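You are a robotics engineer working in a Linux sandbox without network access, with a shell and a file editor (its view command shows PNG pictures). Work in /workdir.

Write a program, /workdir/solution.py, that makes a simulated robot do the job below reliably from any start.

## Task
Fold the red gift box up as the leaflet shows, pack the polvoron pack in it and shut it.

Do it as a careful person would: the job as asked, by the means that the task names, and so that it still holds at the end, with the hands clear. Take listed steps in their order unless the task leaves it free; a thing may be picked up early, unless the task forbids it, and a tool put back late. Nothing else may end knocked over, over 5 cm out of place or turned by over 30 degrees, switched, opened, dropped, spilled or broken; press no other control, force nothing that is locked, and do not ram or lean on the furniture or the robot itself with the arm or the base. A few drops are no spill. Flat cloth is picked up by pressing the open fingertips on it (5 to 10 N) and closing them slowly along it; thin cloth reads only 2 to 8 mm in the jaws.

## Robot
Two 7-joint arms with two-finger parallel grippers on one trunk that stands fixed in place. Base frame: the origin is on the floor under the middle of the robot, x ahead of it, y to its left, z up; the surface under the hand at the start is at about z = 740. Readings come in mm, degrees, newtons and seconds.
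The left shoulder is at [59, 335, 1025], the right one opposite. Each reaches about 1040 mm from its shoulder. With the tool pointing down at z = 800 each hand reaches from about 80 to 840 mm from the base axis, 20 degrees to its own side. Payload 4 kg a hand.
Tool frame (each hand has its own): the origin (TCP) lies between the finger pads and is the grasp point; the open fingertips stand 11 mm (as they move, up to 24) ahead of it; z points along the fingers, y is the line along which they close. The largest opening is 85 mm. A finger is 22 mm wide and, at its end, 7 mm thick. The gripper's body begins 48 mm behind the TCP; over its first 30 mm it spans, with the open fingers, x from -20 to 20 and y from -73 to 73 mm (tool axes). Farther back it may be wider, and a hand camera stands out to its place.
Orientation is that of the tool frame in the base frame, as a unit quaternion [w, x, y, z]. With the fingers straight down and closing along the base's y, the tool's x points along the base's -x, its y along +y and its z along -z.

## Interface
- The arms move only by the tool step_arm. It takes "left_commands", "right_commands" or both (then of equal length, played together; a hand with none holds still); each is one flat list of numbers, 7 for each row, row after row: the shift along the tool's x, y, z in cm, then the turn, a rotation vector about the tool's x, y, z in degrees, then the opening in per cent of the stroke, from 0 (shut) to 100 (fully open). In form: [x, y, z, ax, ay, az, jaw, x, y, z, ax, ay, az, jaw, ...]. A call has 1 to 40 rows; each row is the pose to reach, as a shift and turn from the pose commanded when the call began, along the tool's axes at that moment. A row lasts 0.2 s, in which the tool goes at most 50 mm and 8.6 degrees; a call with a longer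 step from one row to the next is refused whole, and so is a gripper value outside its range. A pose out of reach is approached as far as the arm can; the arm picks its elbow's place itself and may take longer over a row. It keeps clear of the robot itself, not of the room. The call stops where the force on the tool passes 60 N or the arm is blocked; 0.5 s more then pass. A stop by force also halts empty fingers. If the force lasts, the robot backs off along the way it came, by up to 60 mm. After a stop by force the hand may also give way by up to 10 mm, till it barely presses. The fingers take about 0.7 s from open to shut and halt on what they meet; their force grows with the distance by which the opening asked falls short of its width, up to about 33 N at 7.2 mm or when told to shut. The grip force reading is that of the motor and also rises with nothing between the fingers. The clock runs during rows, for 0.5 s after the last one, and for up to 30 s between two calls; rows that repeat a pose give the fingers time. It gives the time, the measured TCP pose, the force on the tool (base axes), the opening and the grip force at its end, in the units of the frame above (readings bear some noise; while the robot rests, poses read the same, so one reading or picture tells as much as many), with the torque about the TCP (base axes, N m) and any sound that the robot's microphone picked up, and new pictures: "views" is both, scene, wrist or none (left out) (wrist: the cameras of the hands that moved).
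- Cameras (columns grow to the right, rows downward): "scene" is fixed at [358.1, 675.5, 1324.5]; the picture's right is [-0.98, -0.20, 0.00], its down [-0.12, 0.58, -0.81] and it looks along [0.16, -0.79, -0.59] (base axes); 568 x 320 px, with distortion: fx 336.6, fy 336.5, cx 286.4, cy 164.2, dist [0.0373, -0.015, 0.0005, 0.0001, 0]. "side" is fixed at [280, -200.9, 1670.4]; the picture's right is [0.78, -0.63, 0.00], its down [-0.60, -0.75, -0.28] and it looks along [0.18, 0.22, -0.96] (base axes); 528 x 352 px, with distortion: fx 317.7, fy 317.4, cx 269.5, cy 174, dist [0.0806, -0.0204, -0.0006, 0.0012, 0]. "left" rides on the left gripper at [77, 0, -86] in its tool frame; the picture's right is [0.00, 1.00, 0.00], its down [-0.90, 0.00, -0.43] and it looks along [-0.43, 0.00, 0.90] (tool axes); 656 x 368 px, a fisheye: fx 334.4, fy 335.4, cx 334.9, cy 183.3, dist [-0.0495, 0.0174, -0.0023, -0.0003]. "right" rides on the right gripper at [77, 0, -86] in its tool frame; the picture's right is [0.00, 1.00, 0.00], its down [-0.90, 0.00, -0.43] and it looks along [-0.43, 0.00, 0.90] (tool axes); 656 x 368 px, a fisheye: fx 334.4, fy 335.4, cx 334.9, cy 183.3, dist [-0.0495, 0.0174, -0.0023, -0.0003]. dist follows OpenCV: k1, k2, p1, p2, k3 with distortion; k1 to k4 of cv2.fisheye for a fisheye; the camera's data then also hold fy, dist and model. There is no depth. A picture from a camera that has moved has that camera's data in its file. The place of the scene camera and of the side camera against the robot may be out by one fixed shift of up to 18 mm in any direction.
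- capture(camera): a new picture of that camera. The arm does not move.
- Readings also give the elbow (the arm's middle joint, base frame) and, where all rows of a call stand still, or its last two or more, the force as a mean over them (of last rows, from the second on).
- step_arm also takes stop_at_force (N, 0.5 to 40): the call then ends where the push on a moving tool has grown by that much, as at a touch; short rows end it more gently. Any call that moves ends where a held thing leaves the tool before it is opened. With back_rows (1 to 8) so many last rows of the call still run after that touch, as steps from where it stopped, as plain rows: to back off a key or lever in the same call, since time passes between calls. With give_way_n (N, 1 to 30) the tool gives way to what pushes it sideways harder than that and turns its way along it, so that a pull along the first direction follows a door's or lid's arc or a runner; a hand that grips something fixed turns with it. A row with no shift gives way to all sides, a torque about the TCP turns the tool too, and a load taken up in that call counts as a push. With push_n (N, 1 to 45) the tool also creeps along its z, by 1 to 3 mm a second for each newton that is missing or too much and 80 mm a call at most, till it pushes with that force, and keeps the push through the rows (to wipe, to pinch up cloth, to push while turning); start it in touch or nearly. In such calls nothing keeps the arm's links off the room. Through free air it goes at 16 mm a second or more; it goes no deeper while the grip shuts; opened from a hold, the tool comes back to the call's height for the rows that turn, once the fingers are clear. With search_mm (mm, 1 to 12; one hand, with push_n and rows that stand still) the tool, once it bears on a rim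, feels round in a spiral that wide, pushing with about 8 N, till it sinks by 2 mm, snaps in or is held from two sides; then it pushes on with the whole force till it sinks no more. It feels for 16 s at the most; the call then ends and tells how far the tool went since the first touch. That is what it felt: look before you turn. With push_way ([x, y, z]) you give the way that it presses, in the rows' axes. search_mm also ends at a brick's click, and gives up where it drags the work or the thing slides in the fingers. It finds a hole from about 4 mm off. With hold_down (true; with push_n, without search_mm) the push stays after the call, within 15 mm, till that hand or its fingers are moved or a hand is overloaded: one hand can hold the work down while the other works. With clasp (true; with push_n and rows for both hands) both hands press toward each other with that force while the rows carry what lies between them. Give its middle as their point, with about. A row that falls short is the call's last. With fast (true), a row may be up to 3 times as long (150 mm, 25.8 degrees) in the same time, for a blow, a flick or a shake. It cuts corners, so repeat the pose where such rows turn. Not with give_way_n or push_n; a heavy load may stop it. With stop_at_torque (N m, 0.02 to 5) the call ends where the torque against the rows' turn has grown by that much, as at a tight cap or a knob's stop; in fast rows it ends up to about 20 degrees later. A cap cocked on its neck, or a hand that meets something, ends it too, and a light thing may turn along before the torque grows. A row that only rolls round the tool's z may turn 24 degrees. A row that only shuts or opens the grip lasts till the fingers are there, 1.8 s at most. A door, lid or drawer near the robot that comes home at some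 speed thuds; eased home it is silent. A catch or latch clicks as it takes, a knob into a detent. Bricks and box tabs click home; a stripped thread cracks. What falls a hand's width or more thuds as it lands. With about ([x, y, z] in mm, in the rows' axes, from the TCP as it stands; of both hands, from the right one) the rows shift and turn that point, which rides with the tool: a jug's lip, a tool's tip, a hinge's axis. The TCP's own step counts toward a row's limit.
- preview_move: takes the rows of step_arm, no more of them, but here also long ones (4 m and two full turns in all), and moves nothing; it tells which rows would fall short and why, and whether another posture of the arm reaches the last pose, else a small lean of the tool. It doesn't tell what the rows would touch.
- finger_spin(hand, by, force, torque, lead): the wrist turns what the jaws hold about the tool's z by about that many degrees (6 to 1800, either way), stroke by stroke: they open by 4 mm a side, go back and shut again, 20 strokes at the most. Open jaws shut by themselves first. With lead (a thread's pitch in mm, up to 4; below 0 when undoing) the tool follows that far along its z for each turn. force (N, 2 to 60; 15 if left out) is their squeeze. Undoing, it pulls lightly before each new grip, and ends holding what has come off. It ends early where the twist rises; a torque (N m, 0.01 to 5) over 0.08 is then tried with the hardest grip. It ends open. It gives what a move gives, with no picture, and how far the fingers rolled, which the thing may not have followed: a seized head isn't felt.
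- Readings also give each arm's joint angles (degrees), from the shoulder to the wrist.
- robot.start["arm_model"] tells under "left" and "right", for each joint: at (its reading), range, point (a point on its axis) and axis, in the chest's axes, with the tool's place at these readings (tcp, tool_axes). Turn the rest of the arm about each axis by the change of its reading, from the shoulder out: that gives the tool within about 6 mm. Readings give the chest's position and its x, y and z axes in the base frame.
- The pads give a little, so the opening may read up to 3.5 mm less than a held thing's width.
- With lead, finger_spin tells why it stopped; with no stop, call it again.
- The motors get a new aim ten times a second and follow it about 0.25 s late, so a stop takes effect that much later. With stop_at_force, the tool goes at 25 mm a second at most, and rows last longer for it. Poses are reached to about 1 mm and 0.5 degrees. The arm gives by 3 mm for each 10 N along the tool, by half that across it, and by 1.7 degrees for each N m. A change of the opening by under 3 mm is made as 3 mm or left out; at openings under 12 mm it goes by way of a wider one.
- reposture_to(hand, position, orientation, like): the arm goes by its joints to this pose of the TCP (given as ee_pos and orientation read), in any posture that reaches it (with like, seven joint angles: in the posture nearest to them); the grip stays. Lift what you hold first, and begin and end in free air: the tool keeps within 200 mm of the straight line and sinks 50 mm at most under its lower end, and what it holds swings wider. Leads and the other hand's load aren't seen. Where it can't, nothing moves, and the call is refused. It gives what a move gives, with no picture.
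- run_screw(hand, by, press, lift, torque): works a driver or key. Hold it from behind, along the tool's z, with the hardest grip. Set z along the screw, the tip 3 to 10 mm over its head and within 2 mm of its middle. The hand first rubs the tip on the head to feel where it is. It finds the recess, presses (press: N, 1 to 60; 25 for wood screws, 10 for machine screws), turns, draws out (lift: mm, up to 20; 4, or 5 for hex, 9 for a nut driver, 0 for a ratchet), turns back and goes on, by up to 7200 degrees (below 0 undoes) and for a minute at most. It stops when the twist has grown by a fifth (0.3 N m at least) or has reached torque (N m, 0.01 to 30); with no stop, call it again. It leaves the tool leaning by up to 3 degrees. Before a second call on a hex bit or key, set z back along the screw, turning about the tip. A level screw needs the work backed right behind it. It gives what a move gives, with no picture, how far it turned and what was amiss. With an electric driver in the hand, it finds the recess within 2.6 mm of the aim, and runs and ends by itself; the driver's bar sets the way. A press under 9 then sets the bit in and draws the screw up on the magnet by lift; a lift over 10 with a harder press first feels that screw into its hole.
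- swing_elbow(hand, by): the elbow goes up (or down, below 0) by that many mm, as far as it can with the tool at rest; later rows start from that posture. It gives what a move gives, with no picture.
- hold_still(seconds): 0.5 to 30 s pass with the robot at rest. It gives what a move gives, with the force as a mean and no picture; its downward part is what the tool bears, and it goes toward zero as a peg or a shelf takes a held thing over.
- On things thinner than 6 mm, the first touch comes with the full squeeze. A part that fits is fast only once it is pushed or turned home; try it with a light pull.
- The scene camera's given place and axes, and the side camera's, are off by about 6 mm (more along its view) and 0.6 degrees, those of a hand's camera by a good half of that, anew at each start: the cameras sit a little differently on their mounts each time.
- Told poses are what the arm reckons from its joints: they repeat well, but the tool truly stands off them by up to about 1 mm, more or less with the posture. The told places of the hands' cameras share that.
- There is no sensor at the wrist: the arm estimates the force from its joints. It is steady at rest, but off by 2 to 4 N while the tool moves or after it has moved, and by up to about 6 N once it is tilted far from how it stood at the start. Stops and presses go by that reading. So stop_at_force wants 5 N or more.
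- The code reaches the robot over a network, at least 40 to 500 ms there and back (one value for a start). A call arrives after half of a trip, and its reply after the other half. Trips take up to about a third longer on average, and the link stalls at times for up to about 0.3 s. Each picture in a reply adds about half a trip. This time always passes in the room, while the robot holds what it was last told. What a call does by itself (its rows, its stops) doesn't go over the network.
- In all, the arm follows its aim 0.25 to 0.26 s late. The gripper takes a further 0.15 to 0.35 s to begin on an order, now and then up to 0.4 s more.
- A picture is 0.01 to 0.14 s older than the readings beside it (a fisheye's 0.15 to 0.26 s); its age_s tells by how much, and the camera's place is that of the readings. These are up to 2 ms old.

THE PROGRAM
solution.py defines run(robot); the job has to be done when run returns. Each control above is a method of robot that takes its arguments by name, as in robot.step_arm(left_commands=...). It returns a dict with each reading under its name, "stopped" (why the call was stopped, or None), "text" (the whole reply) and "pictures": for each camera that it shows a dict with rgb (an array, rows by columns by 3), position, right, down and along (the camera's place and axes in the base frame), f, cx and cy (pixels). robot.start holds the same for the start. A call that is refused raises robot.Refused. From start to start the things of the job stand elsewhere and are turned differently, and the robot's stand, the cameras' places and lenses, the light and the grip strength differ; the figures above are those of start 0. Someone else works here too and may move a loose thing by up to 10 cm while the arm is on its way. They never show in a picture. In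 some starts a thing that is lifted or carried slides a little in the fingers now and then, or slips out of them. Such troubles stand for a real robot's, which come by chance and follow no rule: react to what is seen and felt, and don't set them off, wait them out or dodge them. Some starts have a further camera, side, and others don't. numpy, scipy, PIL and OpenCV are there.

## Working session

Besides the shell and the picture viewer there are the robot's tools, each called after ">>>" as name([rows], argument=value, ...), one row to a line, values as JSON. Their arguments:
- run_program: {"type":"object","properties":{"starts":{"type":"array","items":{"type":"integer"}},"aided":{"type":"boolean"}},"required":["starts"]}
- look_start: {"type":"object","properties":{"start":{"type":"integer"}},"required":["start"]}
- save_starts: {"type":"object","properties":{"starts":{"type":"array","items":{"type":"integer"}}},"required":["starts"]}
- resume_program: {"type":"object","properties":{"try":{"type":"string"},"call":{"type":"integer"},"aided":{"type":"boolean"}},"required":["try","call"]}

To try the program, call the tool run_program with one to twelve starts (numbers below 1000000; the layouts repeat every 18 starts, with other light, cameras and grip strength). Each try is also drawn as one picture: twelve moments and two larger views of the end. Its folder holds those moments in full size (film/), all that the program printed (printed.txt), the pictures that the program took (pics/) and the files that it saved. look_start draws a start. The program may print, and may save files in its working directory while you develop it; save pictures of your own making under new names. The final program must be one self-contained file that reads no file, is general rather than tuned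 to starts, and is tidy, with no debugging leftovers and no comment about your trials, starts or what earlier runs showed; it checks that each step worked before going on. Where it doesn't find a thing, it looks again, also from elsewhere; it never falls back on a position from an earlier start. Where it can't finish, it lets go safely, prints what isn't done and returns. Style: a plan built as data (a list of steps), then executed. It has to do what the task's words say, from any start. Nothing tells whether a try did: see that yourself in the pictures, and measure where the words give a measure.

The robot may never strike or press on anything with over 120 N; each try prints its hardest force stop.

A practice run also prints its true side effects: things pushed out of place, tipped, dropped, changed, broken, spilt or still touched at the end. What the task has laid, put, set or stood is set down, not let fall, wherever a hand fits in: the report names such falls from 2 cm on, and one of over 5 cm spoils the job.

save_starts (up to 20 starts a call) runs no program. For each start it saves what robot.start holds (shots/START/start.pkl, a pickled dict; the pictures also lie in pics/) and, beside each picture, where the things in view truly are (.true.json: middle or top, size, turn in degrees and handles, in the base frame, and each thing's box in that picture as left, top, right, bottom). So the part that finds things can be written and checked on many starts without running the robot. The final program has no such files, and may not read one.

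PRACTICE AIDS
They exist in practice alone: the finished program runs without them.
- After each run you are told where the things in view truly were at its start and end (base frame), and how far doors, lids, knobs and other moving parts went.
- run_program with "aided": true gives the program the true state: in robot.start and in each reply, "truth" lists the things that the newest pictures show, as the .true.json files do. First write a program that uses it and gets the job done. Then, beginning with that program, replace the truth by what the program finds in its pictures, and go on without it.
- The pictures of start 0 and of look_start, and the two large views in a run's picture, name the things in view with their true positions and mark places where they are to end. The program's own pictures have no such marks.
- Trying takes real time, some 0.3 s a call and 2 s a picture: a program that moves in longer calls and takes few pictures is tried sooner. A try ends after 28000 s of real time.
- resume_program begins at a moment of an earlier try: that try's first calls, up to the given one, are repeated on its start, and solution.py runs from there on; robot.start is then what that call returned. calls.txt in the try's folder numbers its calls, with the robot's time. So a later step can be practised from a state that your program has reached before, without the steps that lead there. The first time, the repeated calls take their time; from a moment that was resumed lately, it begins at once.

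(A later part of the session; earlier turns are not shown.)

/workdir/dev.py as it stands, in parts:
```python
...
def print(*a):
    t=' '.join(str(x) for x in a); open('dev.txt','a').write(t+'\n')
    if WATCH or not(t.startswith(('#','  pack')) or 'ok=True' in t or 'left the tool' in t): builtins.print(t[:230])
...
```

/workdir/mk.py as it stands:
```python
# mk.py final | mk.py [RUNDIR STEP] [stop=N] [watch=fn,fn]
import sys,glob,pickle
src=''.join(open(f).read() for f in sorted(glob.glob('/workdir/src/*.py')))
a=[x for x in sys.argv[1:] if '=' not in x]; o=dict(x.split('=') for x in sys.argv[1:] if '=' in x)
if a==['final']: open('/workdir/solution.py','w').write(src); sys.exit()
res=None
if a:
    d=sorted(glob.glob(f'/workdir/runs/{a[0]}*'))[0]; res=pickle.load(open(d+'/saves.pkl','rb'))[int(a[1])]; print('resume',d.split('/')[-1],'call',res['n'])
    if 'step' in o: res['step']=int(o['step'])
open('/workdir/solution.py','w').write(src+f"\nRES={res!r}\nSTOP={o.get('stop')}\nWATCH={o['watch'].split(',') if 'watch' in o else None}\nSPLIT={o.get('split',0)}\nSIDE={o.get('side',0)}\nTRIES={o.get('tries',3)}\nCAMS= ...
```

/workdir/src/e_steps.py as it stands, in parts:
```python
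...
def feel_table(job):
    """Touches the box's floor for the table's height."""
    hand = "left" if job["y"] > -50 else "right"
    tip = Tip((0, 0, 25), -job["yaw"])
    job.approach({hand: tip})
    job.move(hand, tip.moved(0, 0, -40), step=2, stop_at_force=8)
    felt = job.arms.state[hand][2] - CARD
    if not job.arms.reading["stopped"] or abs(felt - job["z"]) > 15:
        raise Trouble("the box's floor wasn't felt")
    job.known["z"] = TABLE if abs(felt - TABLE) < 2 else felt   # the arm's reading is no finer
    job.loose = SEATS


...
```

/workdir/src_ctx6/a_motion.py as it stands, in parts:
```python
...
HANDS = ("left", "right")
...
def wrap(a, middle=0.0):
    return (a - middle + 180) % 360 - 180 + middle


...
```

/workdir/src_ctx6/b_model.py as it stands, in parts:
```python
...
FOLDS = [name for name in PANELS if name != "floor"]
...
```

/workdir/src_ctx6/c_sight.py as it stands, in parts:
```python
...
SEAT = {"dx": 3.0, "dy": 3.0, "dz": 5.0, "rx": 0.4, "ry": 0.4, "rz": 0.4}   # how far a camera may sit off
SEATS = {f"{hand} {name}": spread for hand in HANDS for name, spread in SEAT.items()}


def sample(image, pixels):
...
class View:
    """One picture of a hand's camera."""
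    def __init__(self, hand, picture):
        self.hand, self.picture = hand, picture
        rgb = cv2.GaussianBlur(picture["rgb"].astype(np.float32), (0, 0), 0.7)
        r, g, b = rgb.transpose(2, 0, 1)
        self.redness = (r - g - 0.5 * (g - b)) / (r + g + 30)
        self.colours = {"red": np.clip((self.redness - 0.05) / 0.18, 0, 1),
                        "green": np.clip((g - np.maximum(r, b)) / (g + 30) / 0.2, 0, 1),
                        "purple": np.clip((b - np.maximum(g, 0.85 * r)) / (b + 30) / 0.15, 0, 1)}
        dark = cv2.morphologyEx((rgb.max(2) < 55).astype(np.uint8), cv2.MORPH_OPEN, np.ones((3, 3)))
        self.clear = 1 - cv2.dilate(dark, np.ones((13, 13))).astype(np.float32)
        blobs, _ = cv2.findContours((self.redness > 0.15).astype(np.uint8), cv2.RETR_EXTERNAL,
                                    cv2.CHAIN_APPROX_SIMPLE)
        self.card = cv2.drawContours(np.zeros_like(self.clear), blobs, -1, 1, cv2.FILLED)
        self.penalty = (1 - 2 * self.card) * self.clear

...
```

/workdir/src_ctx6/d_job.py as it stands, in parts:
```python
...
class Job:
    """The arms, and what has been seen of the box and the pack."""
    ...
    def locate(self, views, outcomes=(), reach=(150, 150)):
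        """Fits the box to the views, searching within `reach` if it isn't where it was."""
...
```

View /workdir/v/a.png

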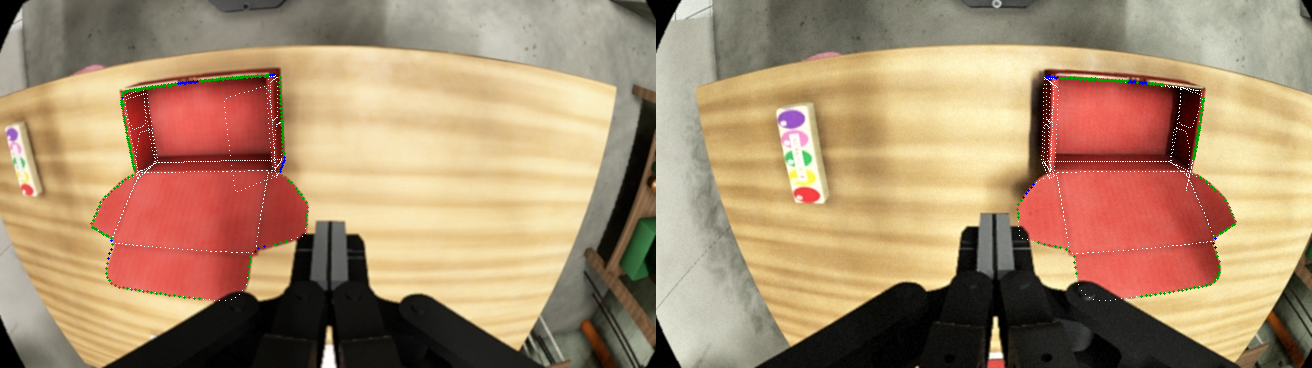

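```bash
cd /workdir && for d in runs/048_* runs/049_* runs/050_*; do echo -n "$(basename $d): "; cat $d/dev.txt $d/printed.txt 2>/dev/null | grep "look n" | sort -u -k2,2V | sed -E 's/.*err \[ *([-0-9.]+) .*/\1/' | tr '\n' ' '; echo; done; python3 - <<'E'
import pickle,cv2,numpy as np,glob
ims=[]
for r,n in (('050_start17',306),('050_start9',245),('050_start12',None),('050_start15',None)):
    fs=sorted(glob.glob(f'/workdir/runs/{r}/look*.pkl')); f=f'/workdir/runs/{r}/look{n}.pkl' if n else fs[-6]
    L=pickle.load(open(f,'rb')); im=L['views'][0][1]['rgb'][40:190,90:320,::-1]
    ims.append(cv2.resize(im,None,fx=2.5,fy=2.5,interpolation=cv2.INTER_CUBIC))
cv2.imwrite('/workdir/v/a.png',np.vstack([np.hstack(ims[:2]),np.hstack(ims[2:])]))
E
```

```text
048_start14: 2.7 1.6 0.5 0.3 -1.3 0.9 1.3 1.3 2.7 1.9 0.9 0.9 1.5 1.2 -0.3 0.9 1.3 1.4 1.3 1.3 
048_start3: 1.4 1. 0.9 -0.2 0.2 -0.9 0.2 0.5 -0.2 -0. 0.7 0.8 0.7 0.6 0.6 -0.6 -0.1 0.2 0.3 0.8 0.5 
048_start4: -0.1 -0.1 0.7 -0.6 -0.4 -0. -0.2 0.4 0.4 0.3 0.6 -0.5 -0.4 4.4 0. 0.4 -0.2 -0.6 0.1 -0.5 
048_start6: 1.1 0.4 0.3 0.3 -0.6 0.1 0.7 0.4 -0.8 0.4 1.1 1. 0.9 -0.1 0.1 0.2 1.4 1.3 1.3 1.5 1. 0.7 0.6 0.7 
048_start7: 0.4 0.5 0.6 -0.3 0.5 0.4 0.4 0.2 0.1 0.4 0.4 -0. 0.3 0. -0.7 0.1 -0.6 -0.6 -0.5 -0.4 
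048_start8: 0.1 0. -0.5 -0.8 -1.5 -0.4 0.2 0.3 -0. 0.5 -0.6 -0.3 0.2 -0.8 -0.4 0.3 -0.4 0.5 0.5 1.8 -0.5 
049_start14: 0.9 1. 1. 0.9 0.8 
050_start10: -0.4 -0.6 -0. 0.1 -0.7 -1.4 -0.8 -0.8 -1.3 -0. -0.9 -1. -0.7 -0.9 -1.7 -1.2 -1.3 -1. -0.1 -1.1 -1.1 
050_start11: -0.5 -0.6 -0.1 -0.3 -1.4 -0.2 0.1 -0.1 -0.6 0.4 0.4 0.7 -0.1 -0.2 0. -0.5 0.2 0. -0. 0.2 -0.1 
050_start12: 0.1 -0.2 -0.4 -0.2 0.2 -0.4 -0. 0.2 -0.4 -0.3 1. 0.3 0.2 0.2 -0.2 1.3 0.3 0.2 0.5 0.9 1.9 0.5 0.4 
050_start13: -0.7 -0.2 0.5 -0.3 0.1 -0.5 -0.8 -0.6 0.4 -0.2 0.4 -0.2 -1.1 -0.6 -0.5 -0.2 -0.6 -0.7 -1.2 -1.5 
050_start15: 0.7 0.4 1.4 -0. -0. 0.4 0.4 -0.5 0.6 1.1 0.6 0.4 0.5 -0.8 0.7 0.8 0.7 0.6 -0.4 -0.7 
050_start16: -0.5 -0.4 1. -0.1 -1.3 -0.8 -0.7 -0.4 -1.5 -1.3 -1.5 -1.1 -1.8 -2.8 -1.6 -1.1 -1.6 -1.2 -1.1 -1.3 
050_start17: 0.7 0.8 1.6 0.7 1. 0.6 -0.4 0. -0.9 -0.8 0.8 0.8 0.2 -0. -0.6 0.5 9. 1.2 0.2 8.9 10.2 8.3 -0.3 -0.6 
050_start9: -0.3 -0. 0.1 -1. -1.4 -1.5 -1.9 -1.9 -0.4 -1.1 -0.8 -1.5 -2.9 -1.6 0.5 1.5 
```

View /workdir/v/a.png

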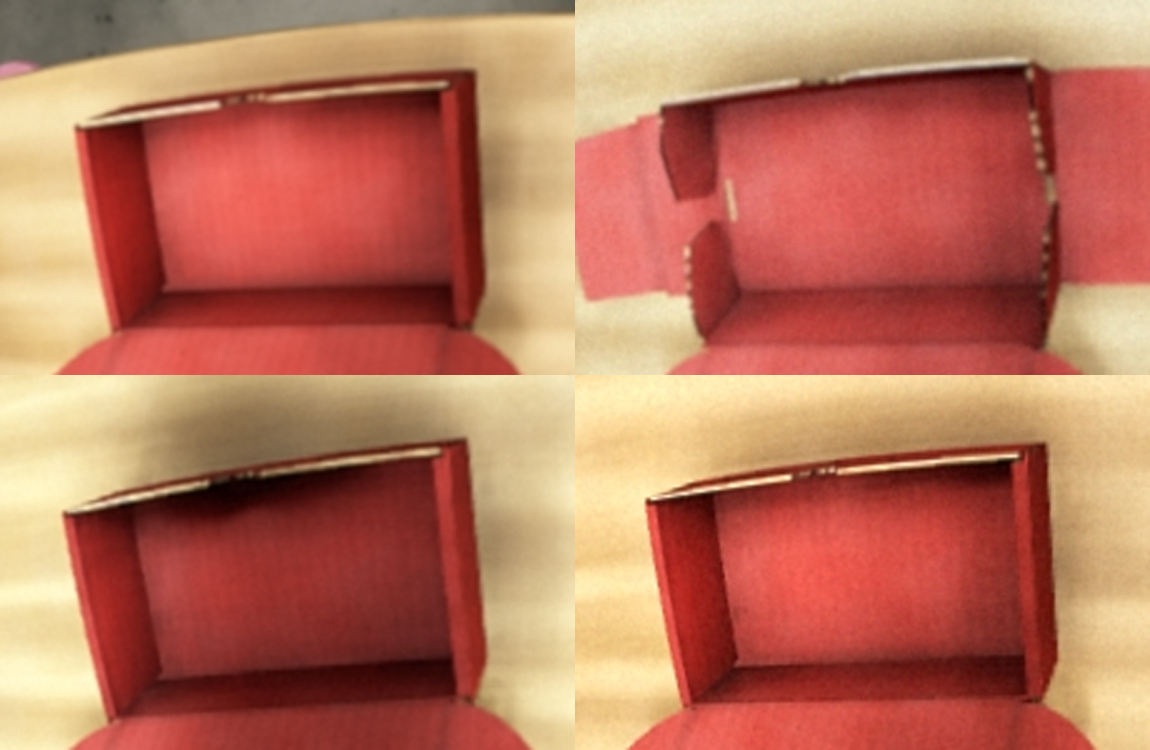

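```bash
cd /workdir && cat > ev.py <<'E'
# ev.py RUNGLOB... : redo all saved looks offline, summary only
import glob,pickle,sys,time
for f in sorted(glob.glob('/workdir/src/*.py')): exec(open(f).read())
np.set_printoptions(suppress=True,precision=1,linewidth=200)
def short(n): return ''.join(w[0] for w in n.split()).upper() if ' ' in n else n[:2]
_e=explain; LAST=[]
def explain(*a): LAST.append(_e(*a)); return LAST[-1]
def one(f):
    L=pickle.load(open(f,'rb')); j=Job.__new__(Job); j.known=dict(L['before']); j.loose=L['loose']; j.clicked=set(); T=L['truth']; LAST.clear()
    ok=j.locate([View(*v) for v in L['views']],L['outcomes'],**({'reach':(150,375)} if L['n']<15 else {})); K=LAST[-1].values
    e=np.array([K['x']-T['x'],K['y']-T['y'],wrap(K['yaw']-T['yaw'])]) if 'x' in T else np.zeros(3)
    bad=' '.join(f"{short(n)}={K[n]:.0f}({T[n]:.0f})" for n in FOLDS if n in T and abs(K[n]-T[n])>(6 if n in('front','back') else 15))
    return f[14:],ok,len(LAST),LAST[-1].outline,LAST[-1].area,e,bad
if __name__=='__main__':
    from multiprocessing import Pool
    fs=[f for a in sys.argv[1:] for f in sorted(glob.glob(f'/workdir/runs/{a}/look*.pkl')) if int(f[-7:-4])>15]
    cv2.setNumThreads(1); E=[]
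    with Pool() as p:
        for f,ok,st,o,a,e,bad in p.imap(one,fs):
            E.append(e)
            if not ok or st>1 or np.abs(e[:2]).max()>2.2 or abs(e[2])>1 or bad: print(f,ok,st,f'{o:.2f}/{a:.2f}',e,bad,flush=True)
    print(len(E),'rms',np.sqrt((np.array(E)**2).mean(0)).round(2).tolist())
E
python3 - <<'E'
p='/workdir/src/c_sight.py'; s=open(p).read()
s=s.replace('''        self.redness = (r - g - 0.5 * (g - b)) / (r + g + 30)
        self.colours = {"red": np.clip((self.redness - 0.05) / 0.18, 0, 1),''','''        redness = (r - g - 0.5 * (g - b)) / (r + g + 30)
        self.redness = cv2.morphologyEx(redness, cv2.MORPH_CLOSE, DISC)   # the card's cut edges are white
        self.colours = {"red": np.clip((redness - 0.05) / 0.18, 0, 1),''')
s=s.replace('''SEATS = {f"{hand} {name}": spread for hand in HANDS for name, spread in SEAT.items()}
''','''SEATS = {f"{hand} {name}": spread for hand in HANDS for name, spread in SEAT.items()}
DISC = cv2.getStructuringElement(cv2.MORPH_ELLIPSE, (7, 7))
''')
open(p,'w').write(s)
E
time OMP_NUM_THREADS=1 python3 ev.py '050_*' '048_start4' 2>&1 | tail -50
```

```text
050_start10/look267.pkl True 1 0.87/0.99 [-1.6 -2.4  0.1] 
050_start11/look333.pkl True 1 0.84/0.98 [ 0.1 -1.1  1.2] 
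050_start12/look047.pkl True 2 1.00/0.99 [-0.4 -1.3 -0.2] 
050_start12/look323.pkl True 1 0.91/0.99 [ 0.2 -2.3 -0. ] 
050_start16/look255.pkl True 1 0.92/0.99 [-2.5  0.5  0.7] 
050_start17/look166.pkl True 1 0.90/0.99 [-0.7 -0.1  0.3] tu=-13(2)
050_start17/look326.pkl True 1 0.91/0.99 [ 1.4 -1.1  0.2] LT=34(95) LI=1(84)
050_start17/look345.pkl True 1 0.86/0.98 [ 0.4 -0.9  0. ] LT=34(95) LI=1(84)
050_start17/look360.pkl True 1 0.86/0.98 [ 0.3 -0.7 -0.2] LT=35(95) LI=1(84)
050_start17/look379.pkl True 1 0.88/0.98 [ 0.9 -0.6 -0.3] LT=35(95) LI=1(84)
050_start17/look394.pkl True 1 0.85/0.98 [-0.1 -0.7  0.5] LT=35(95) LI=1(84)
050_start17/look423.pkl True 1 0.96/0.99 [-0.3 -0.5  0. ] LT=34(94) LI=-0(85)
050_start17/look435.pkl True 1 0.97/0.99 [-0.6 -0.3  0.1] LT=33(94) LI=-0(85)
050_start9/look245.pkl True 1 0.88/0.99 [-2.8 -0.  -0.1] 
050_start9/look273.pkl True 1 0.59/0.98 [-1.8  0.1 -0.3] RT=59(30)
050_start9/look297.pkl True 1 0.63/0.98 [-1.4  0.1 -0.4] RT=73(32)
050_start9/look322.pkl True 1 0.75/0.98 [ 0.8 -0.7  0.5] RT=73(33) RI=95(77)
176 rms [0.84, 1.03, 0.37]
real	0m44.313s
user	1m25.948s
sys	0m1.321s
```

```bash
cd /workdir && sed -i 's/TABLE if abs(felt - TABLE) < 2 else felt/TABLE if abs(felt - TABLE) < 3 else felt/' src/e_steps.py && python3 mk.py && timeout 500 python3 dry2.py 0 2>&1 | tail -5
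```

```text
The box is folded, packed and shut.
0 [474.0, 133.0] -123.0 calls 313 693 s
   ['carry:67', 'slide_blank:102', 'bring:133'] left D 265 j6 7 W [ 245.  153. 1072.]
   ['fold_ears:360'] right D 263 j6 46 W [ 297. -227. 1004.]
```

>>> run_program(starts=[18,19,20,23,27,35,21,22,24,25,26,28], aided=true)

```text
start 18: the program ran to its end; ended at 789 s after 396 calls; force stops 0; side effects: none; picture: runs/053_start18/film.png
truly, at the start (base frame, mm): red gift box middle [474.0, 133.0, 741.0], turned -123.0 degrees; polvoron pack middle [485.0, -272.0, 753.0], turned -91.0 degrees; red gift box inside top [477.0, 131.0, 742.0], turned -123.0 degrees; red gift box left front ear middle [472.0, 267.0, 741.0], turned to -0.0 degrees (shut 90.0, open 0.0); red gift box left outer wall middle [538.0, 231.0, 741.0], turned to -0.0 degrees (shut 90.0, open 0.0); red gift box left wall top middle [554.0, 254.0, 741.0], turned to -0.0 degrees (shut 90.0, open 0.0); red gift box left inner wall middle [569.0, 277.0, 741.0], turned to -0.0 degrees (shut 90.0, open 0.0); red gift box front wall middle [410.0, 175.0, 741.0], turned to 0.0 degrees (shut 90.0, open 0.0); red gift box left back ear middle [598.0, 184.0, 741.0], turned to 0.0 degrees (shut 90.0, open 0.0); red gift box back wall middle [539.0, 91.0, 741.0], turned to -0.0 degrees (shut 90.0, open 0.0); red gift box right lid wing middle [547.0, -37.0, 741.0], turned to 0.0 degrees (shut 90.0, open 0.0); red gift box left lid wing middle [659.0, 133.0, 741.0], turned to 0.0 degrees (shut 90.0, open 0.0); red gift box right front ear middle [350.0, 82.0, 741.0], turned to -0.0 degrees (shut 90.0, open 0.0); red gift box right back ear middle [476.0, -1.0, 741.0], turned to 0.0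 degrees (shut 90.0, open 0.0); red gift box right outer wall middle [410.0, 35.0, 741.0], turned to -0.0 degrees (shut 90.0, open 0.0); red gift box lid middle [602.0, 49.0, 741.0], turned to -0.0 degrees (shut 90.0, open 0.0)
truly, at the end (base frame, mm): red gift box middle [415.0, 125.0, 741.0], turned -87.0 degrees; polvoron pack middle [405.0, 120.0, 755.0], turned -84.0 degrees; red gift box inside top [419.0, 125.0, 742.0], turned -87.0 degrees; red gift box right wall top middle [419.0, 36.0, 793.0], turned to 89.9 degrees (shut 90.0, open 0.0); red gift box left wall top middle [410.0, 214.0, 793.0], turned to 94.0 degrees (shut 90.0, open 0.0); red gift box right lid wing middle [419.0, 43.0, 772.0], turned to 89.5 degrees (shut 90.0, open 0.0); red gift box right back ear middle [448.0, 38.0, 765.0], turned to 89.4 degrees (shut 90.0, open 0.0); red gift box right outer wall middle [419.0, 34.0, 767.0], turned to 89.5 degrees (shut 90.0, open 0.0); red gift box right inner wall middle [419.0, 39.0, 768.0], turned to 89.3 degrees (shut 90.0, open 0.0); red gift box lid middle [415.0, 125.0, 791.0], turned to 91.5 degrees (shut 90.0, open 0.0); red gift box right front ear middle [390.0, 35.0, 766.0], turned to 89.4 degrees (shut 90.0, open 0.0); red gift box left back ear middle [438.0, 215.0, 765.0], turned to 89.5 degrees (shut 90.0, open 0.0); red gift box left lid wing middle [410.0, 208.0, 772.0], turned to 89.7 degrees (shut 90.0, open 0.0); red gift box left outer wall middle [410.0, 216.0, 767.0], turned to 89.5 degrees (shut 90.0, open 0.0); red gift box left inner wall middle [410.0, 211.0, 767.0], turned to 85.2 degrees (shut 90.0, open 0.0); red gift box back wall middle [465.0, 128.0, 767.0], turned to 90.9 degrees (shut 90.0, open 0.0)
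truly, parts that move: red gift box left front ear turns from 90 (shut) to 0 (open) degrees: -0 at the start, -72.8 to 165.5 on the way, 89.4 at the end; red gift box left outer wall turns from 90 (shut) to 0 (open) degrees: -0 at the start, -0.1 to 90.4 on the way, 89.5 at the end; red gift box left wall top turns from 90 (shut) to 0 (open) degrees: -0 at the start, -0 to 102.3 on the way, 94 at the end; red gift box left inner wall turns from 90 (shut) to 0 (open) degrees: -0 at the start, -0.1 to 107.4 on the way, 85.2 at the end; red gift box front wall turns from 90 (shut) to 0 (open) degrees: 0 at the start, -4.6 to 163.7 on the way, 89.3 at the end; red gift box left back ear turns from 90 (shut) to 0 (open) degrees: 0 at the start, -81.9 to 166.1 on the way, 89.5 at the end; red gift box back wall turns from 90 (shut) to 0 (open) degrees: -0 at the start, -1.4 to 169.9 on the way, 90.9 at the end; red gift box right lid wing turns from 90 (shut) to 0 (open) degrees: 0 at the start, 0 to 172 on the way, 89.5 at the end
DONE 788.4

start 19: the program ran to its end; ended at 780 s after 383 calls; force stops 0; side effects: none; picture: runs/053_start19/film.png
truly, at the start (base frame, mm): red gift box middle [486.0, 151.0, 741.0], turned 4.0 degrees; polvoron pack middle [469.0, -186.0, 753.0], turned -91.0 degrees; red gift box inside top [486.0, 155.0, 742.0], turned 4.0 degrees; red gift box lid middle [476.0, 304.0, 741.0], turned to -0.0 degrees (shut 90.0, open 0.0); red gift box back wall middle [481.0, 228.0, 741.0], turned to -0.0 degrees (shut 90.0, open 0.0); red gift box right lid wing middle [578.0, 312.0, 741.0], turned to 0.0 degrees (shut 90.0, open 0.0); red gift box tuck flap middle [472.0, 376.0, 741.0], turned to -0.0 degrees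 (shut 90.0, open 0.0); red gift box right back ear middle [591.0, 233.0, 741.0], turned to 0.0 degrees (shut 90.0, open 0.0); red gift box left lid wing middle [375.0, 299.0, 741.0], turned to 0.0 degrees (shut 90.0, open 0.0); red gift box left back ear middle [371.0, 219.0, 741.0], turned to 0.0 degrees (shut 90.0, open 0.0); red gift box right outer wall middle [603.0, 159.0, 741.0], turned to -0.0 degrees (shut 90.0, open 0.0); red gift box right wall top middle [631.0, 160.0, 741.0], turned to -0.0 degrees (shut 90.0, open 0.0); red gift box front wall middle [491.0, 75.0, 741.0], turned to 0.0 degrees (shut 90.0, open 0.0); red gift box left outer wall middle [369.0, 144.0, 741.0], turned to -0.0 degrees (shut 90.0, open 0.0); red gift box left front ear middle [380.0, 69.0, 741.0], turned to -0.0 degrees (shut 90.0, open 0.0); red gift box right inner wall middle [659.0, 162.0, 741.0], turned to -0.0 degrees (shut 90.0, open 0.0)
truly, at the end (base frame, mm): red gift box middle [414.0, 132.0, 741.0], turned -91.0 degrees; polvoron pack middle [406.0, 132.0, 755.0], turned -91.0 degrees; red gift box inside top [418.0, 132.0, 742.0], turned -91.0 degrees; red gift box right wall top middle [413.0, 43.0, 793.0], turned to 91.2 degrees (shut 90.0, open 0.0); red gift box left wall top middle [415.0, 221.0, 793.0], turned to 94.5 degrees (shut 90.0, open 0.0); red gift box right lid wing middle [413.0, 49.0, 772.0], turned to 89.6 degrees (shut 90.0, open 0.0); red gift box right back ear middle [442.0, 43.0, 765.0], turned to 89.5 degrees (shut 90.0, open 0.0); red gift box right outer wall middle [413.0, 41.0, 767.0], turned to 89.5 degrees (shut 90.0, open 0.0); red gift box right inner wall middle [413.0, 46.0, 768.0], turned to 88.0 degrees (shut 90.0, open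 0.0); red gift box lid middle [414.0, 132.0, 791.0], turned to 91.3 degrees (shut 90.0, open 0.0); red gift box right front ear middle [384.0, 43.0, 766.0], turned to 89.4 degrees (shut 90.0, open 0.0); red gift box left back ear middle [443.0, 220.0, 765.0], turned to 89.5 degrees (shut 90.0, open 0.0); red gift box left lid wing middle [414.0, 214.0, 772.0], turned to 89.9 degrees (shut 90.0, open 0.0); red gift box left outer wall middle [415.0, 223.0, 767.0], turned to 89.5 degrees (shut 90.0, open 0.0); red gift box left inner wall middle [415.0, 218.0, 767.0], turned to 84.7 degrees (shut 90.0, open 0.0); red gift box back wall middle [464.0, 131.0, 767.0], turned to 91.1 degrees (shut 90.0, open 0.0)
truly, parts that move: red gift box lid turns from 90 (shut) to 0 (open) degrees: -0 at the start, -52.8 to 91.3 on the way, 91.3 at the end; red gift box back wall turns from 90 (shut) to 0 (open) degrees: -0 at the start, -0 to 169.7 on the way, 91.1 at the end; red gift box right lid wing turns from 90 (shut) to 0 (open) degrees: 0 at the start, 0 to 172 on the way, 89.6 at the end; red gift box tuck flap turns from 90 (shut) to 0 (open) degrees: -0 at the start, -5.5 to 107.9 on the way, 88.2 at the end; red gift box right back ear turns from 90 (shut) to 0 (open) degrees: 0 at the start, -81.9 to 167 on the way, 89.5 at the end; red gift box left lid wing turns from 90 (shut) to 0 (open) degrees: 0 at the start, 0 to 172 on the way, 89.9 at the end; red gift box left back ear turns from 90 (shut) to 0 (open) degrees: 0 at the start, -81.9 to 169.5 on the way, 89.5 at the end; red gift box right outer wall turns from 90 (shut) to 0 (open) degrees: -0 at the start, -0 to 90.4 on the way, 89.5 at the end
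DONE 779.9

start 20: the program ran to its end; ended at 844 s after 408 calls; force stops 0; side effects: none; picture: runs/053_start20/film.png
truly, at the start (base frame, mm): red gift box middle [473.0, 268.0, 741.0], turned -124.0 degrees; polvoron pack middle [480.0, -125.0, 753.0], turned -90.0 degrees; red gift box inside top [477.0, 265.0, 742.0], turned -124.0 degrees; red gift box left front ear middle [474.0, 401.0, 741.0], turned to -0.0 degrees (shut 90.0, open 0.0); red gift box left inner wall middle [571.0, 410.0, 741.0], turned to -0.0 degrees (shut 90.0, open 0.0); red gift box left wall top middle [556.0, 387.0, 741.0], turned to -0.0 degrees (shut 90.0, open 0.0); red gift box left outer wall middle [539.0, 364.0, 741.0], turned to -0.0 degrees (shut 90.0, open 0.0); red gift box front wall middle [410.0, 311.0, 741.0], turned to 0.0 degrees (shut 90.0, open 0.0); red gift box left back ear middle [598.0, 316.0, 741.0], turned to 0.0 degrees (shut 90.0, open 0.0); red gift box right inner wall middle [375.0, 125.0, 741.0], turned to -0.0 degrees (shut 90.0, open 0.0); red gift box right wall top middle [391.0, 148.0, 741.0], turned to -0.0 degrees (shut 90.0, open 0.0); red gift box right back ear middle [473.0, 134.0, 741.0], turned to 0.0 degrees (shut 90.0, open 0.0); red gift box right outer wall middle [407.0, 171.0, 741.0], turned to -0.0 degrees (shut 90.0, open 0.0); red gift box right lid wing middle [543.0, 96.0, 741.0], turned to 0.0 degrees (shut 90.0, open 0.0); red gift box back wall middle [537.0, 224.0, 741.0], turned to -0.0 degrees (shut 90.0, open 0.0); red gift box left lid wing middle [658.0, 264.0, 741.0], turned to 0.0 degrees (shut 90.0, open 0.0)
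truly, at the end (base frame, mm): red gift box middle [413.0, 127.0, 741.0], turned -90.0 degrees; polvoron pack middle [407.0, 124.0, 755.0], turned -88.0 degrees; red gift box inside top [417.0, 127.0, 742.0], turned -90.0 degrees; red gift box right wall top middle [414.0, 38.0, 793.0], turned to 93.5 degrees (shut 90.0, open 0.0); red gift box left wall top middle [413.0, 216.0, 793.0], turned to 94.7 degrees (shut 90.0, open 0.0); red gift box right lid wing middle [413.0, 44.0, 772.0], turned to 90.1 degrees (shut 90.0, open 0.0); red gift box right back ear middle [442.0, 39.0, 765.0], turned to 89.5 degrees (shut 90.0, open 0.0); red gift box right outer wall middle [414.0, 36.0, 767.0], turned to 89.5 degrees (shut 90.0, open 0.0); red gift box right inner wall middle [414.0, 41.0, 767.0], turned to 85.7 degrees (shut 90.0, open 0.0); red gift box lid middle [413.0, 127.0, 791.0], turned to 91.3 degrees (shut 90.0, open 0.0); red gift box right front ear middle [385.0, 38.0, 766.0], turned to 89.4 degrees (shut 90.0, open 0.0); red gift box left back ear middle [441.0, 216.0, 765.0], turned to 89.5 degrees (shut 90.0, open 0.0); red gift box left lid wing middle [412.0, 209.0, 772.0], turned to 90.0 degrees (shut 90.0, open 0.0); red gift box left outer wall middle [413.0, 218.0, 767.0], turned to 89.5 degrees (shut 90.0, open 0.0); red gift box left inner wall middle [413.0, 213.0, 767.0], turned to 84.5 degrees (shut 90.0, open 0.0); red gift box back wall middle [464.0, 127.0, 767.0], turned to 91.1 degrees (shut 90.0, open 0.0)
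truly, parts that move: red gift box left front ear turns from 90 (shut) to 0 (open) degrees: -0 at the start, -72.6 to 165.9 on the way, 89.4 at the end; red gift box left inner wall turns from 90 (shut) to 0 (open) degrees: -0 at the start, -0.1 to 107.7 on the way, 84.5 at the end; red gift box left wall top turns from 90 (shut) to 0 (open) degrees: -0 at the start, -0 to 103.1 on the way, 94.7 at the end; red gift box left outer wall turns from 90 (shut) to 0 (open) degrees: -0 at the start, -0.1 to 90.5 on the way, 89.5 at the end; red gift box front wall turns from 90 (shut) to 0 (open) degrees: 0 at the start, -3.6 to 163.7 on the way, 89.3 at the end; red gift box left back ear turns from 90 (shut) to 0 (open) degrees: 0 at the start, -81.9 to 166.6 on the way, 89.5 at the end; red gift box right inner wall turns from 90 (shut) to 0 (open) degrees: -0 at the start, -0.1 to 105 on the way, 85.7 at the end; red gift box right wall top turns from 90 (shut) to 0 (open) degrees: -0 at the start, -0 to 101 on the way, 93.5 at the end
DONE 843.3

start 23: the program ran to its end; ended at 782 s after 394 calls; force stops 0; side effects: none; picture: runs/053_start23/film.png
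truly, at the start (base frame, mm): red gift box middle [377.0, 139.0, 741.0], turned -100.0 degrees; polvoron pack middle [486.0, -125.0, 753.0], turned -91.0 degrees; red gift box inside top [381.0, 139.0, 742.0], turned -100.0 degrees; red gift box right lid wing middle [512.0, 13.0, 741.0], turned to 0.0 degrees (shut 90.0, open 0.0); red gift box right back ear middle [433.0, 18.0, 741.0], turned to 0.0 degrees (shut 90.0, open 0.0); red gift box right inner wall middle [348.0, -31.0, 741.0], turned to 0.0 degrees (shut 90.0, open 0.0); red gift box right wall top middle [353.0, -4.0, 741.0], turned to -0.0 degrees (shut 90.0, open 0.0); red gift box right outer wall middle [357.0, 24.0, 741.0], turned to -0.0 degrees (shut 90.0, open 0.0); red gift box left back ear middle [470.0, 235.0, 741.0], turned to 0.0 degrees (shut 90.0, open 0.0); red gift box tuck flap middle [600.0, 101.0, 741.0], turned to -0.0 degrees (shut 90.0, open 0.0); red gift box lid middle [528.0, 113.0, 741.0], turned to -0.0 degrees (shut 90.0, open 0.0); red gift box left wall top middle [402.0, 283.0, 741.0], turned to -0.0 degrees (shut 90.0, open 0.0); red gift box left inner wall middle [407.0, 310.0, 741.0], turned to -0.0 degrees (shut 90.0, open 0.0); red gift box left outer wall middle [397.0, 255.0, 741.0], turned to -0.0 degrees (shut 90.0, open 0.0); red gift box left lid wing middle [547.0, 213.0, 741.0], turned to 0.0 degrees (shut 90.0, open 0.0); red gift box back wall middle [453.0, 126.0, 741.0], turned to -0.0 degrees (shut 90.0, open 0.0)
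truly, at the end (base frame, mm): red gift box middle [421.0, 134.0, 741.0], turned -90.0 degrees; polvoron pack middle [416.0, 134.0, 755.0], turned -88.0 degrees; red gift box inside top [425.0, 134.0, 742.0], turned -90.0 degrees; red gift box right wall top middle [421.0, 45.0, 793.0], turned to 90.5 degrees (shut 90.0, open 0.0); red gift box left wall top middle [420.0, 223.0, 793.0], turned to 90.2 degrees (shut 90.0, open 0.0); red gift box right lid wing middle [420.0, 52.0, 772.0], turned to 89.8 degrees (shut 90.0, open 0.0); red gift box right back ear middle [449.0, 46.0, 765.0], turned to 89.5 degrees (shut 90.0, open 0.0); red gift box right outer wall middle [421.0, 43.0, 767.0], turned to 89.5 degrees (shut 90.0, open 0.0); red gift box right inner wall middle [421.0, 48.0, 768.0], turned to 88.7 degrees (shut 90.0, open 0.0); red gift box lid middle [421.0, 134.0, 791.0], turned to 91.2 degrees (shut 90.0, open 0.0); red gift box right front ear middle [392.0, 45.0, 766.0], turned to 89.4 degrees (shut 90.0, open 0.0); red gift box left back ear middle [449.0, 223.0, 765.0], turned to 89.5 degrees (shut 90.0, open 0.0); red gift box left lid wing middle [420.0, 217.0, 772.0], turned to 89.3 degrees (shut 90.0, open 0.0); red gift box left outer wall middle [420.0, 225.0, 767.0], turned to 89.5 degrees (shut 90.0, open 0.0); red gift box left inner wall middle [420.0, 220.0, 768.0], turned to 89.0 degrees (shut 90.0, open 0.0); red gift box back wall middle [471.0, 134.0, 767.0], turned to 91.2 degrees (shut 90.0, open 0.0)
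truly, parts that move: red gift box right lid wing turns from 90 (shut) to 0 (open) degrees: 0 at the start, 0 to 172 on the way, 89.8 at the end; red gift box right back ear turns from 90 (shut) to 0 (open) degrees: 0 at the start, -81.9 to 170.1 on the way, 89.5 at the end; red gift box right inner wall turns from 90 (shut) to 0 (open) degrees: 0 at the start, -0.2 to 108.9 on the way, 88.7 at the end; red gift box right wall top turns from 90 (shut) to 0 (open) degrees: -0 at the start, -0 to 100 on the way, 90.5 at the end; red gift box right outer wall turns from 90 (shut) to 0 (open) degrees: -0 at the start, -0.1 to 90.4 on the way, 89.5 at the end; red gift box left back ear turns from 90 (shut) to 0 (open) degrees: 0 at the start, -81.9 to 169 on the way, 89.5 at the end; red gift box tuck flap turns from 90 (shut) to 0 (open) degrees: -0 at the start, -3.9 to 109.3 on the way, 88.3 at the end; red gift box lid turns from 90 (shut) to 0 (open) degrees: -0 at the start, -52.8 to 91.2 on the way, 91.2 at the end
DONE 781.8

start 27: the program ran to its end; ended at 954 s after 386 calls; force stops 0; side effects: none; picture: runs/053_start27/film.png
truly, at the start (base frame, mm): red gift box middle [445.0, 243.0, 741.0], turned -70.0 degrees; polvoron pack middle [469.0, -201.0, 753.0], turned -90.0 degrees; red gift box inside top [449.0, 245.0, 742.0], turned -70.0 degrees; red gift box left back ear middle [479.0, 373.0, 741.0], turned to 0.0 degrees (shut 90.0, open 0.0); red gift box left inner wall middle [386.0, 406.0, 741.0], turned to -0.0 degrees (shut 90.0, open 0.0); red gift box left wall top middle [396.0, 380.0, 741.0], turned to -0.0 degrees (shut 90.0, open 0.0); red gift box left outer wall middle [405.0, 353.0, 741.0], turned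 to -0.0 degrees (shut 90.0, open 0.0); red gift box left lid wing middle [556.0, 392.0, 741.0], turned to 0.0 degrees (shut 90.0, open 0.0); red gift box left front ear middle [337.0, 321.0, 741.0], turned to -0.0 degrees (shut 90.0, open 0.0); red gift box right inner wall middle [504.0, 81.0, 741.0], turned to -0.0 degrees (shut 90.0, open 0.0); red gift box back wall middle [518.0, 270.0, 741.0], turned to -0.0 degrees (shut 90.0, open 0.0); red gift box right wall top middle [495.0, 107.0, 741.0], turned to -0.0 degrees (shut 90.0, open 0.0); red gift box lid middle [589.0, 296.0, 741.0], turned to -0.0 degrees (shut 90.0, open 0.0); red gift box right front ear middle [412.0, 114.0, 741.0], turned to -0.0 degrees (shut 90.0, open 0.0); red gift box right outer wall middle [485.0, 133.0, 741.0], turned to -0.0 degrees (shut 90.0, open 0.0); red gift box front wall middle [373.0, 217.0, 741.0], turned to 0.0 degrees (shut 90.0, open 0.0)
truly, at the end (base frame, mm): red gift box middle [406.0, 130.0, 741.0], turned -87.0 degrees; polvoron pack middle [393.0, 127.0, 755.0], turned -85.0 degrees; red gift box inside top [410.0, 131.0, 742.0], turned -87.0 degrees; red gift box right wall top middle [410.0, 42.0, 793.0], turned to 93.3 degrees (shut 90.0, open 0.0); red gift box left wall top middle [402.0, 219.0, 793.0], turned to 92.7 degrees (shut 90.0, open 0.0); red gift box right lid wing middle [409.0, 49.0, 772.0], turned to 91.5 degrees (shut 90.0, open 0.0); red gift box right back ear middle [438.0, 43.0, 765.0], turned to 89.5 degrees (shut 90.0, open 0.0); red gift box right outer wall middle [410.0, 40.0, 767.0], turned to 89.5 degrees (shut 90.0, open 0.0); red gift box right inner wall middle [409.0, 45.0, 767.0], turned to 85.9 degrees (shut 90.0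, open 0.0); red gift box lid middle [406.0, 130.0, 791.0], turned to 91.2 degrees (shut 90.0, open 0.0); red gift box right front ear middle [380.0, 41.0, 766.0], turned to 89.4 degrees (shut 90.0, open 0.0); red gift box left back ear middle [430.0, 220.0, 765.0], turned to 89.5 degrees (shut 90.0, open 0.0); red gift box left lid wing middle [401.0, 212.0, 772.0], turned to 91.5 degrees (shut 90.0, open 0.0); red gift box left outer wall middle [402.0, 221.0, 767.0], turned to 89.5 degrees (shut 90.0, open 0.0); red gift box left inner wall middle [402.0, 216.0, 767.0], turned to 86.5 degrees (shut 90.0, open 0.0); red gift box back wall middle [456.0, 133.0, 767.0], turned to 91.2 degrees (shut 90.0, open 0.0)
truly, parts that move: red gift box left back ear turns from 90 (shut) to 0 (open) degrees: 0 at the start, -81.9 to 166 on the way, 89.5 at the end; red gift box left inner wall turns from 90 (shut) to 0 (open) degrees: -0 at the start, -0.1 to 106.5 on the way, 86.5 at the end; red gift box left wall top turns from 90 (shut) to 0 (open) degrees: -0 at the start, -0 to 102.9 on the way, 92.7 at the end; red gift box left outer wall turns from 90 (shut) to 0 (open) degrees: -0 at the start, -0.1 to 90.5 on the way, 89.5 at the end; red gift box left lid wing turns from 90 (shut) to 0 (open) degrees: 0 at the start, 0 to 172 on the way, 91.5 at the end; red gift box left front ear turns from 90 (shut) to 0 (open) degrees: -0 at the start, -72.3 to 167.1 on the way, 89.4 at the end; red gift box right inner wall turns from 90 (shut) to 0 (open) degrees: -0 at the start, -0.1 to 109.2 on the way, 85.9 at the end; red gift box back wall turns from 90 (shut) to 0 (open) degrees: -0 at the start, -0 to 169.5 on the way, 91.2 at the end
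DONE 952.1

start 35: the program ran to its end; ended at 956 s after 407 calls; force stops 0; side effects: none; picture: runs/053_start35/film.png
truly, at the start (base frame, mm): red gift box middle [503.0, 54.0, 741.0], turned -119.0 degrees; polvoron pack middle [525.0, -212.0, 753.0], turned -91.0 degrees; red gift box inside top [506.0, 52.0, 742.0], turned -119.0 degrees; red gift box right inner wall middle [419.0, -97.0, 741.0], turned to -0.0 degrees (shut 90.0, open 0.0); red gift box front wall middle [436.0, 92.0, 741.0], turned to 0.0 degrees (shut 90.0, open 0.0); red gift box left front ear middle [491.0, 187.0, 741.0], turned to -0.0 degrees (shut 90.0, open 0.0); red gift box right wall top middle [432.0, -73.0, 741.0], turned to -0.0 degrees (shut 90.0, open 0.0); red gift box right outer wall middle [446.0, -48.0, 741.0], turned to -0.0 degrees (shut 90.0, open 0.0); red gift box right back ear middle [515.0, -79.0, 741.0], turned to 0.0 degrees (shut 90.0, open 0.0); red gift box left outer wall middle [560.0, 156.0, 741.0], turned to -0.0 degrees (shut 90.0, open 0.0); red gift box left wall top middle [574.0, 181.0, 741.0], turned to -0.0 degrees (shut 90.0, open 0.0); red gift box right front ear middle [383.0, -6.0, 741.0], turned to -0.0 degrees (shut 90.0, open 0.0); red gift box right lid wing middle [588.0, -110.0, 741.0], turned to 0.0 degrees (shut 90.0, open 0.0); red gift box left inner wall middle [587.0, 205.0, 741.0], turned to -0.0 degrees (shut 90.0, open 0.0); red gift box back wall middle [570.0, 17.0, 741.0], turned to -0.0 degrees (shut 90.0, open 0.0); red gift box left back ear middle [623.0, 114.0, 741.0], turned to 0.0 degrees (shut 90.0, open 0.0)
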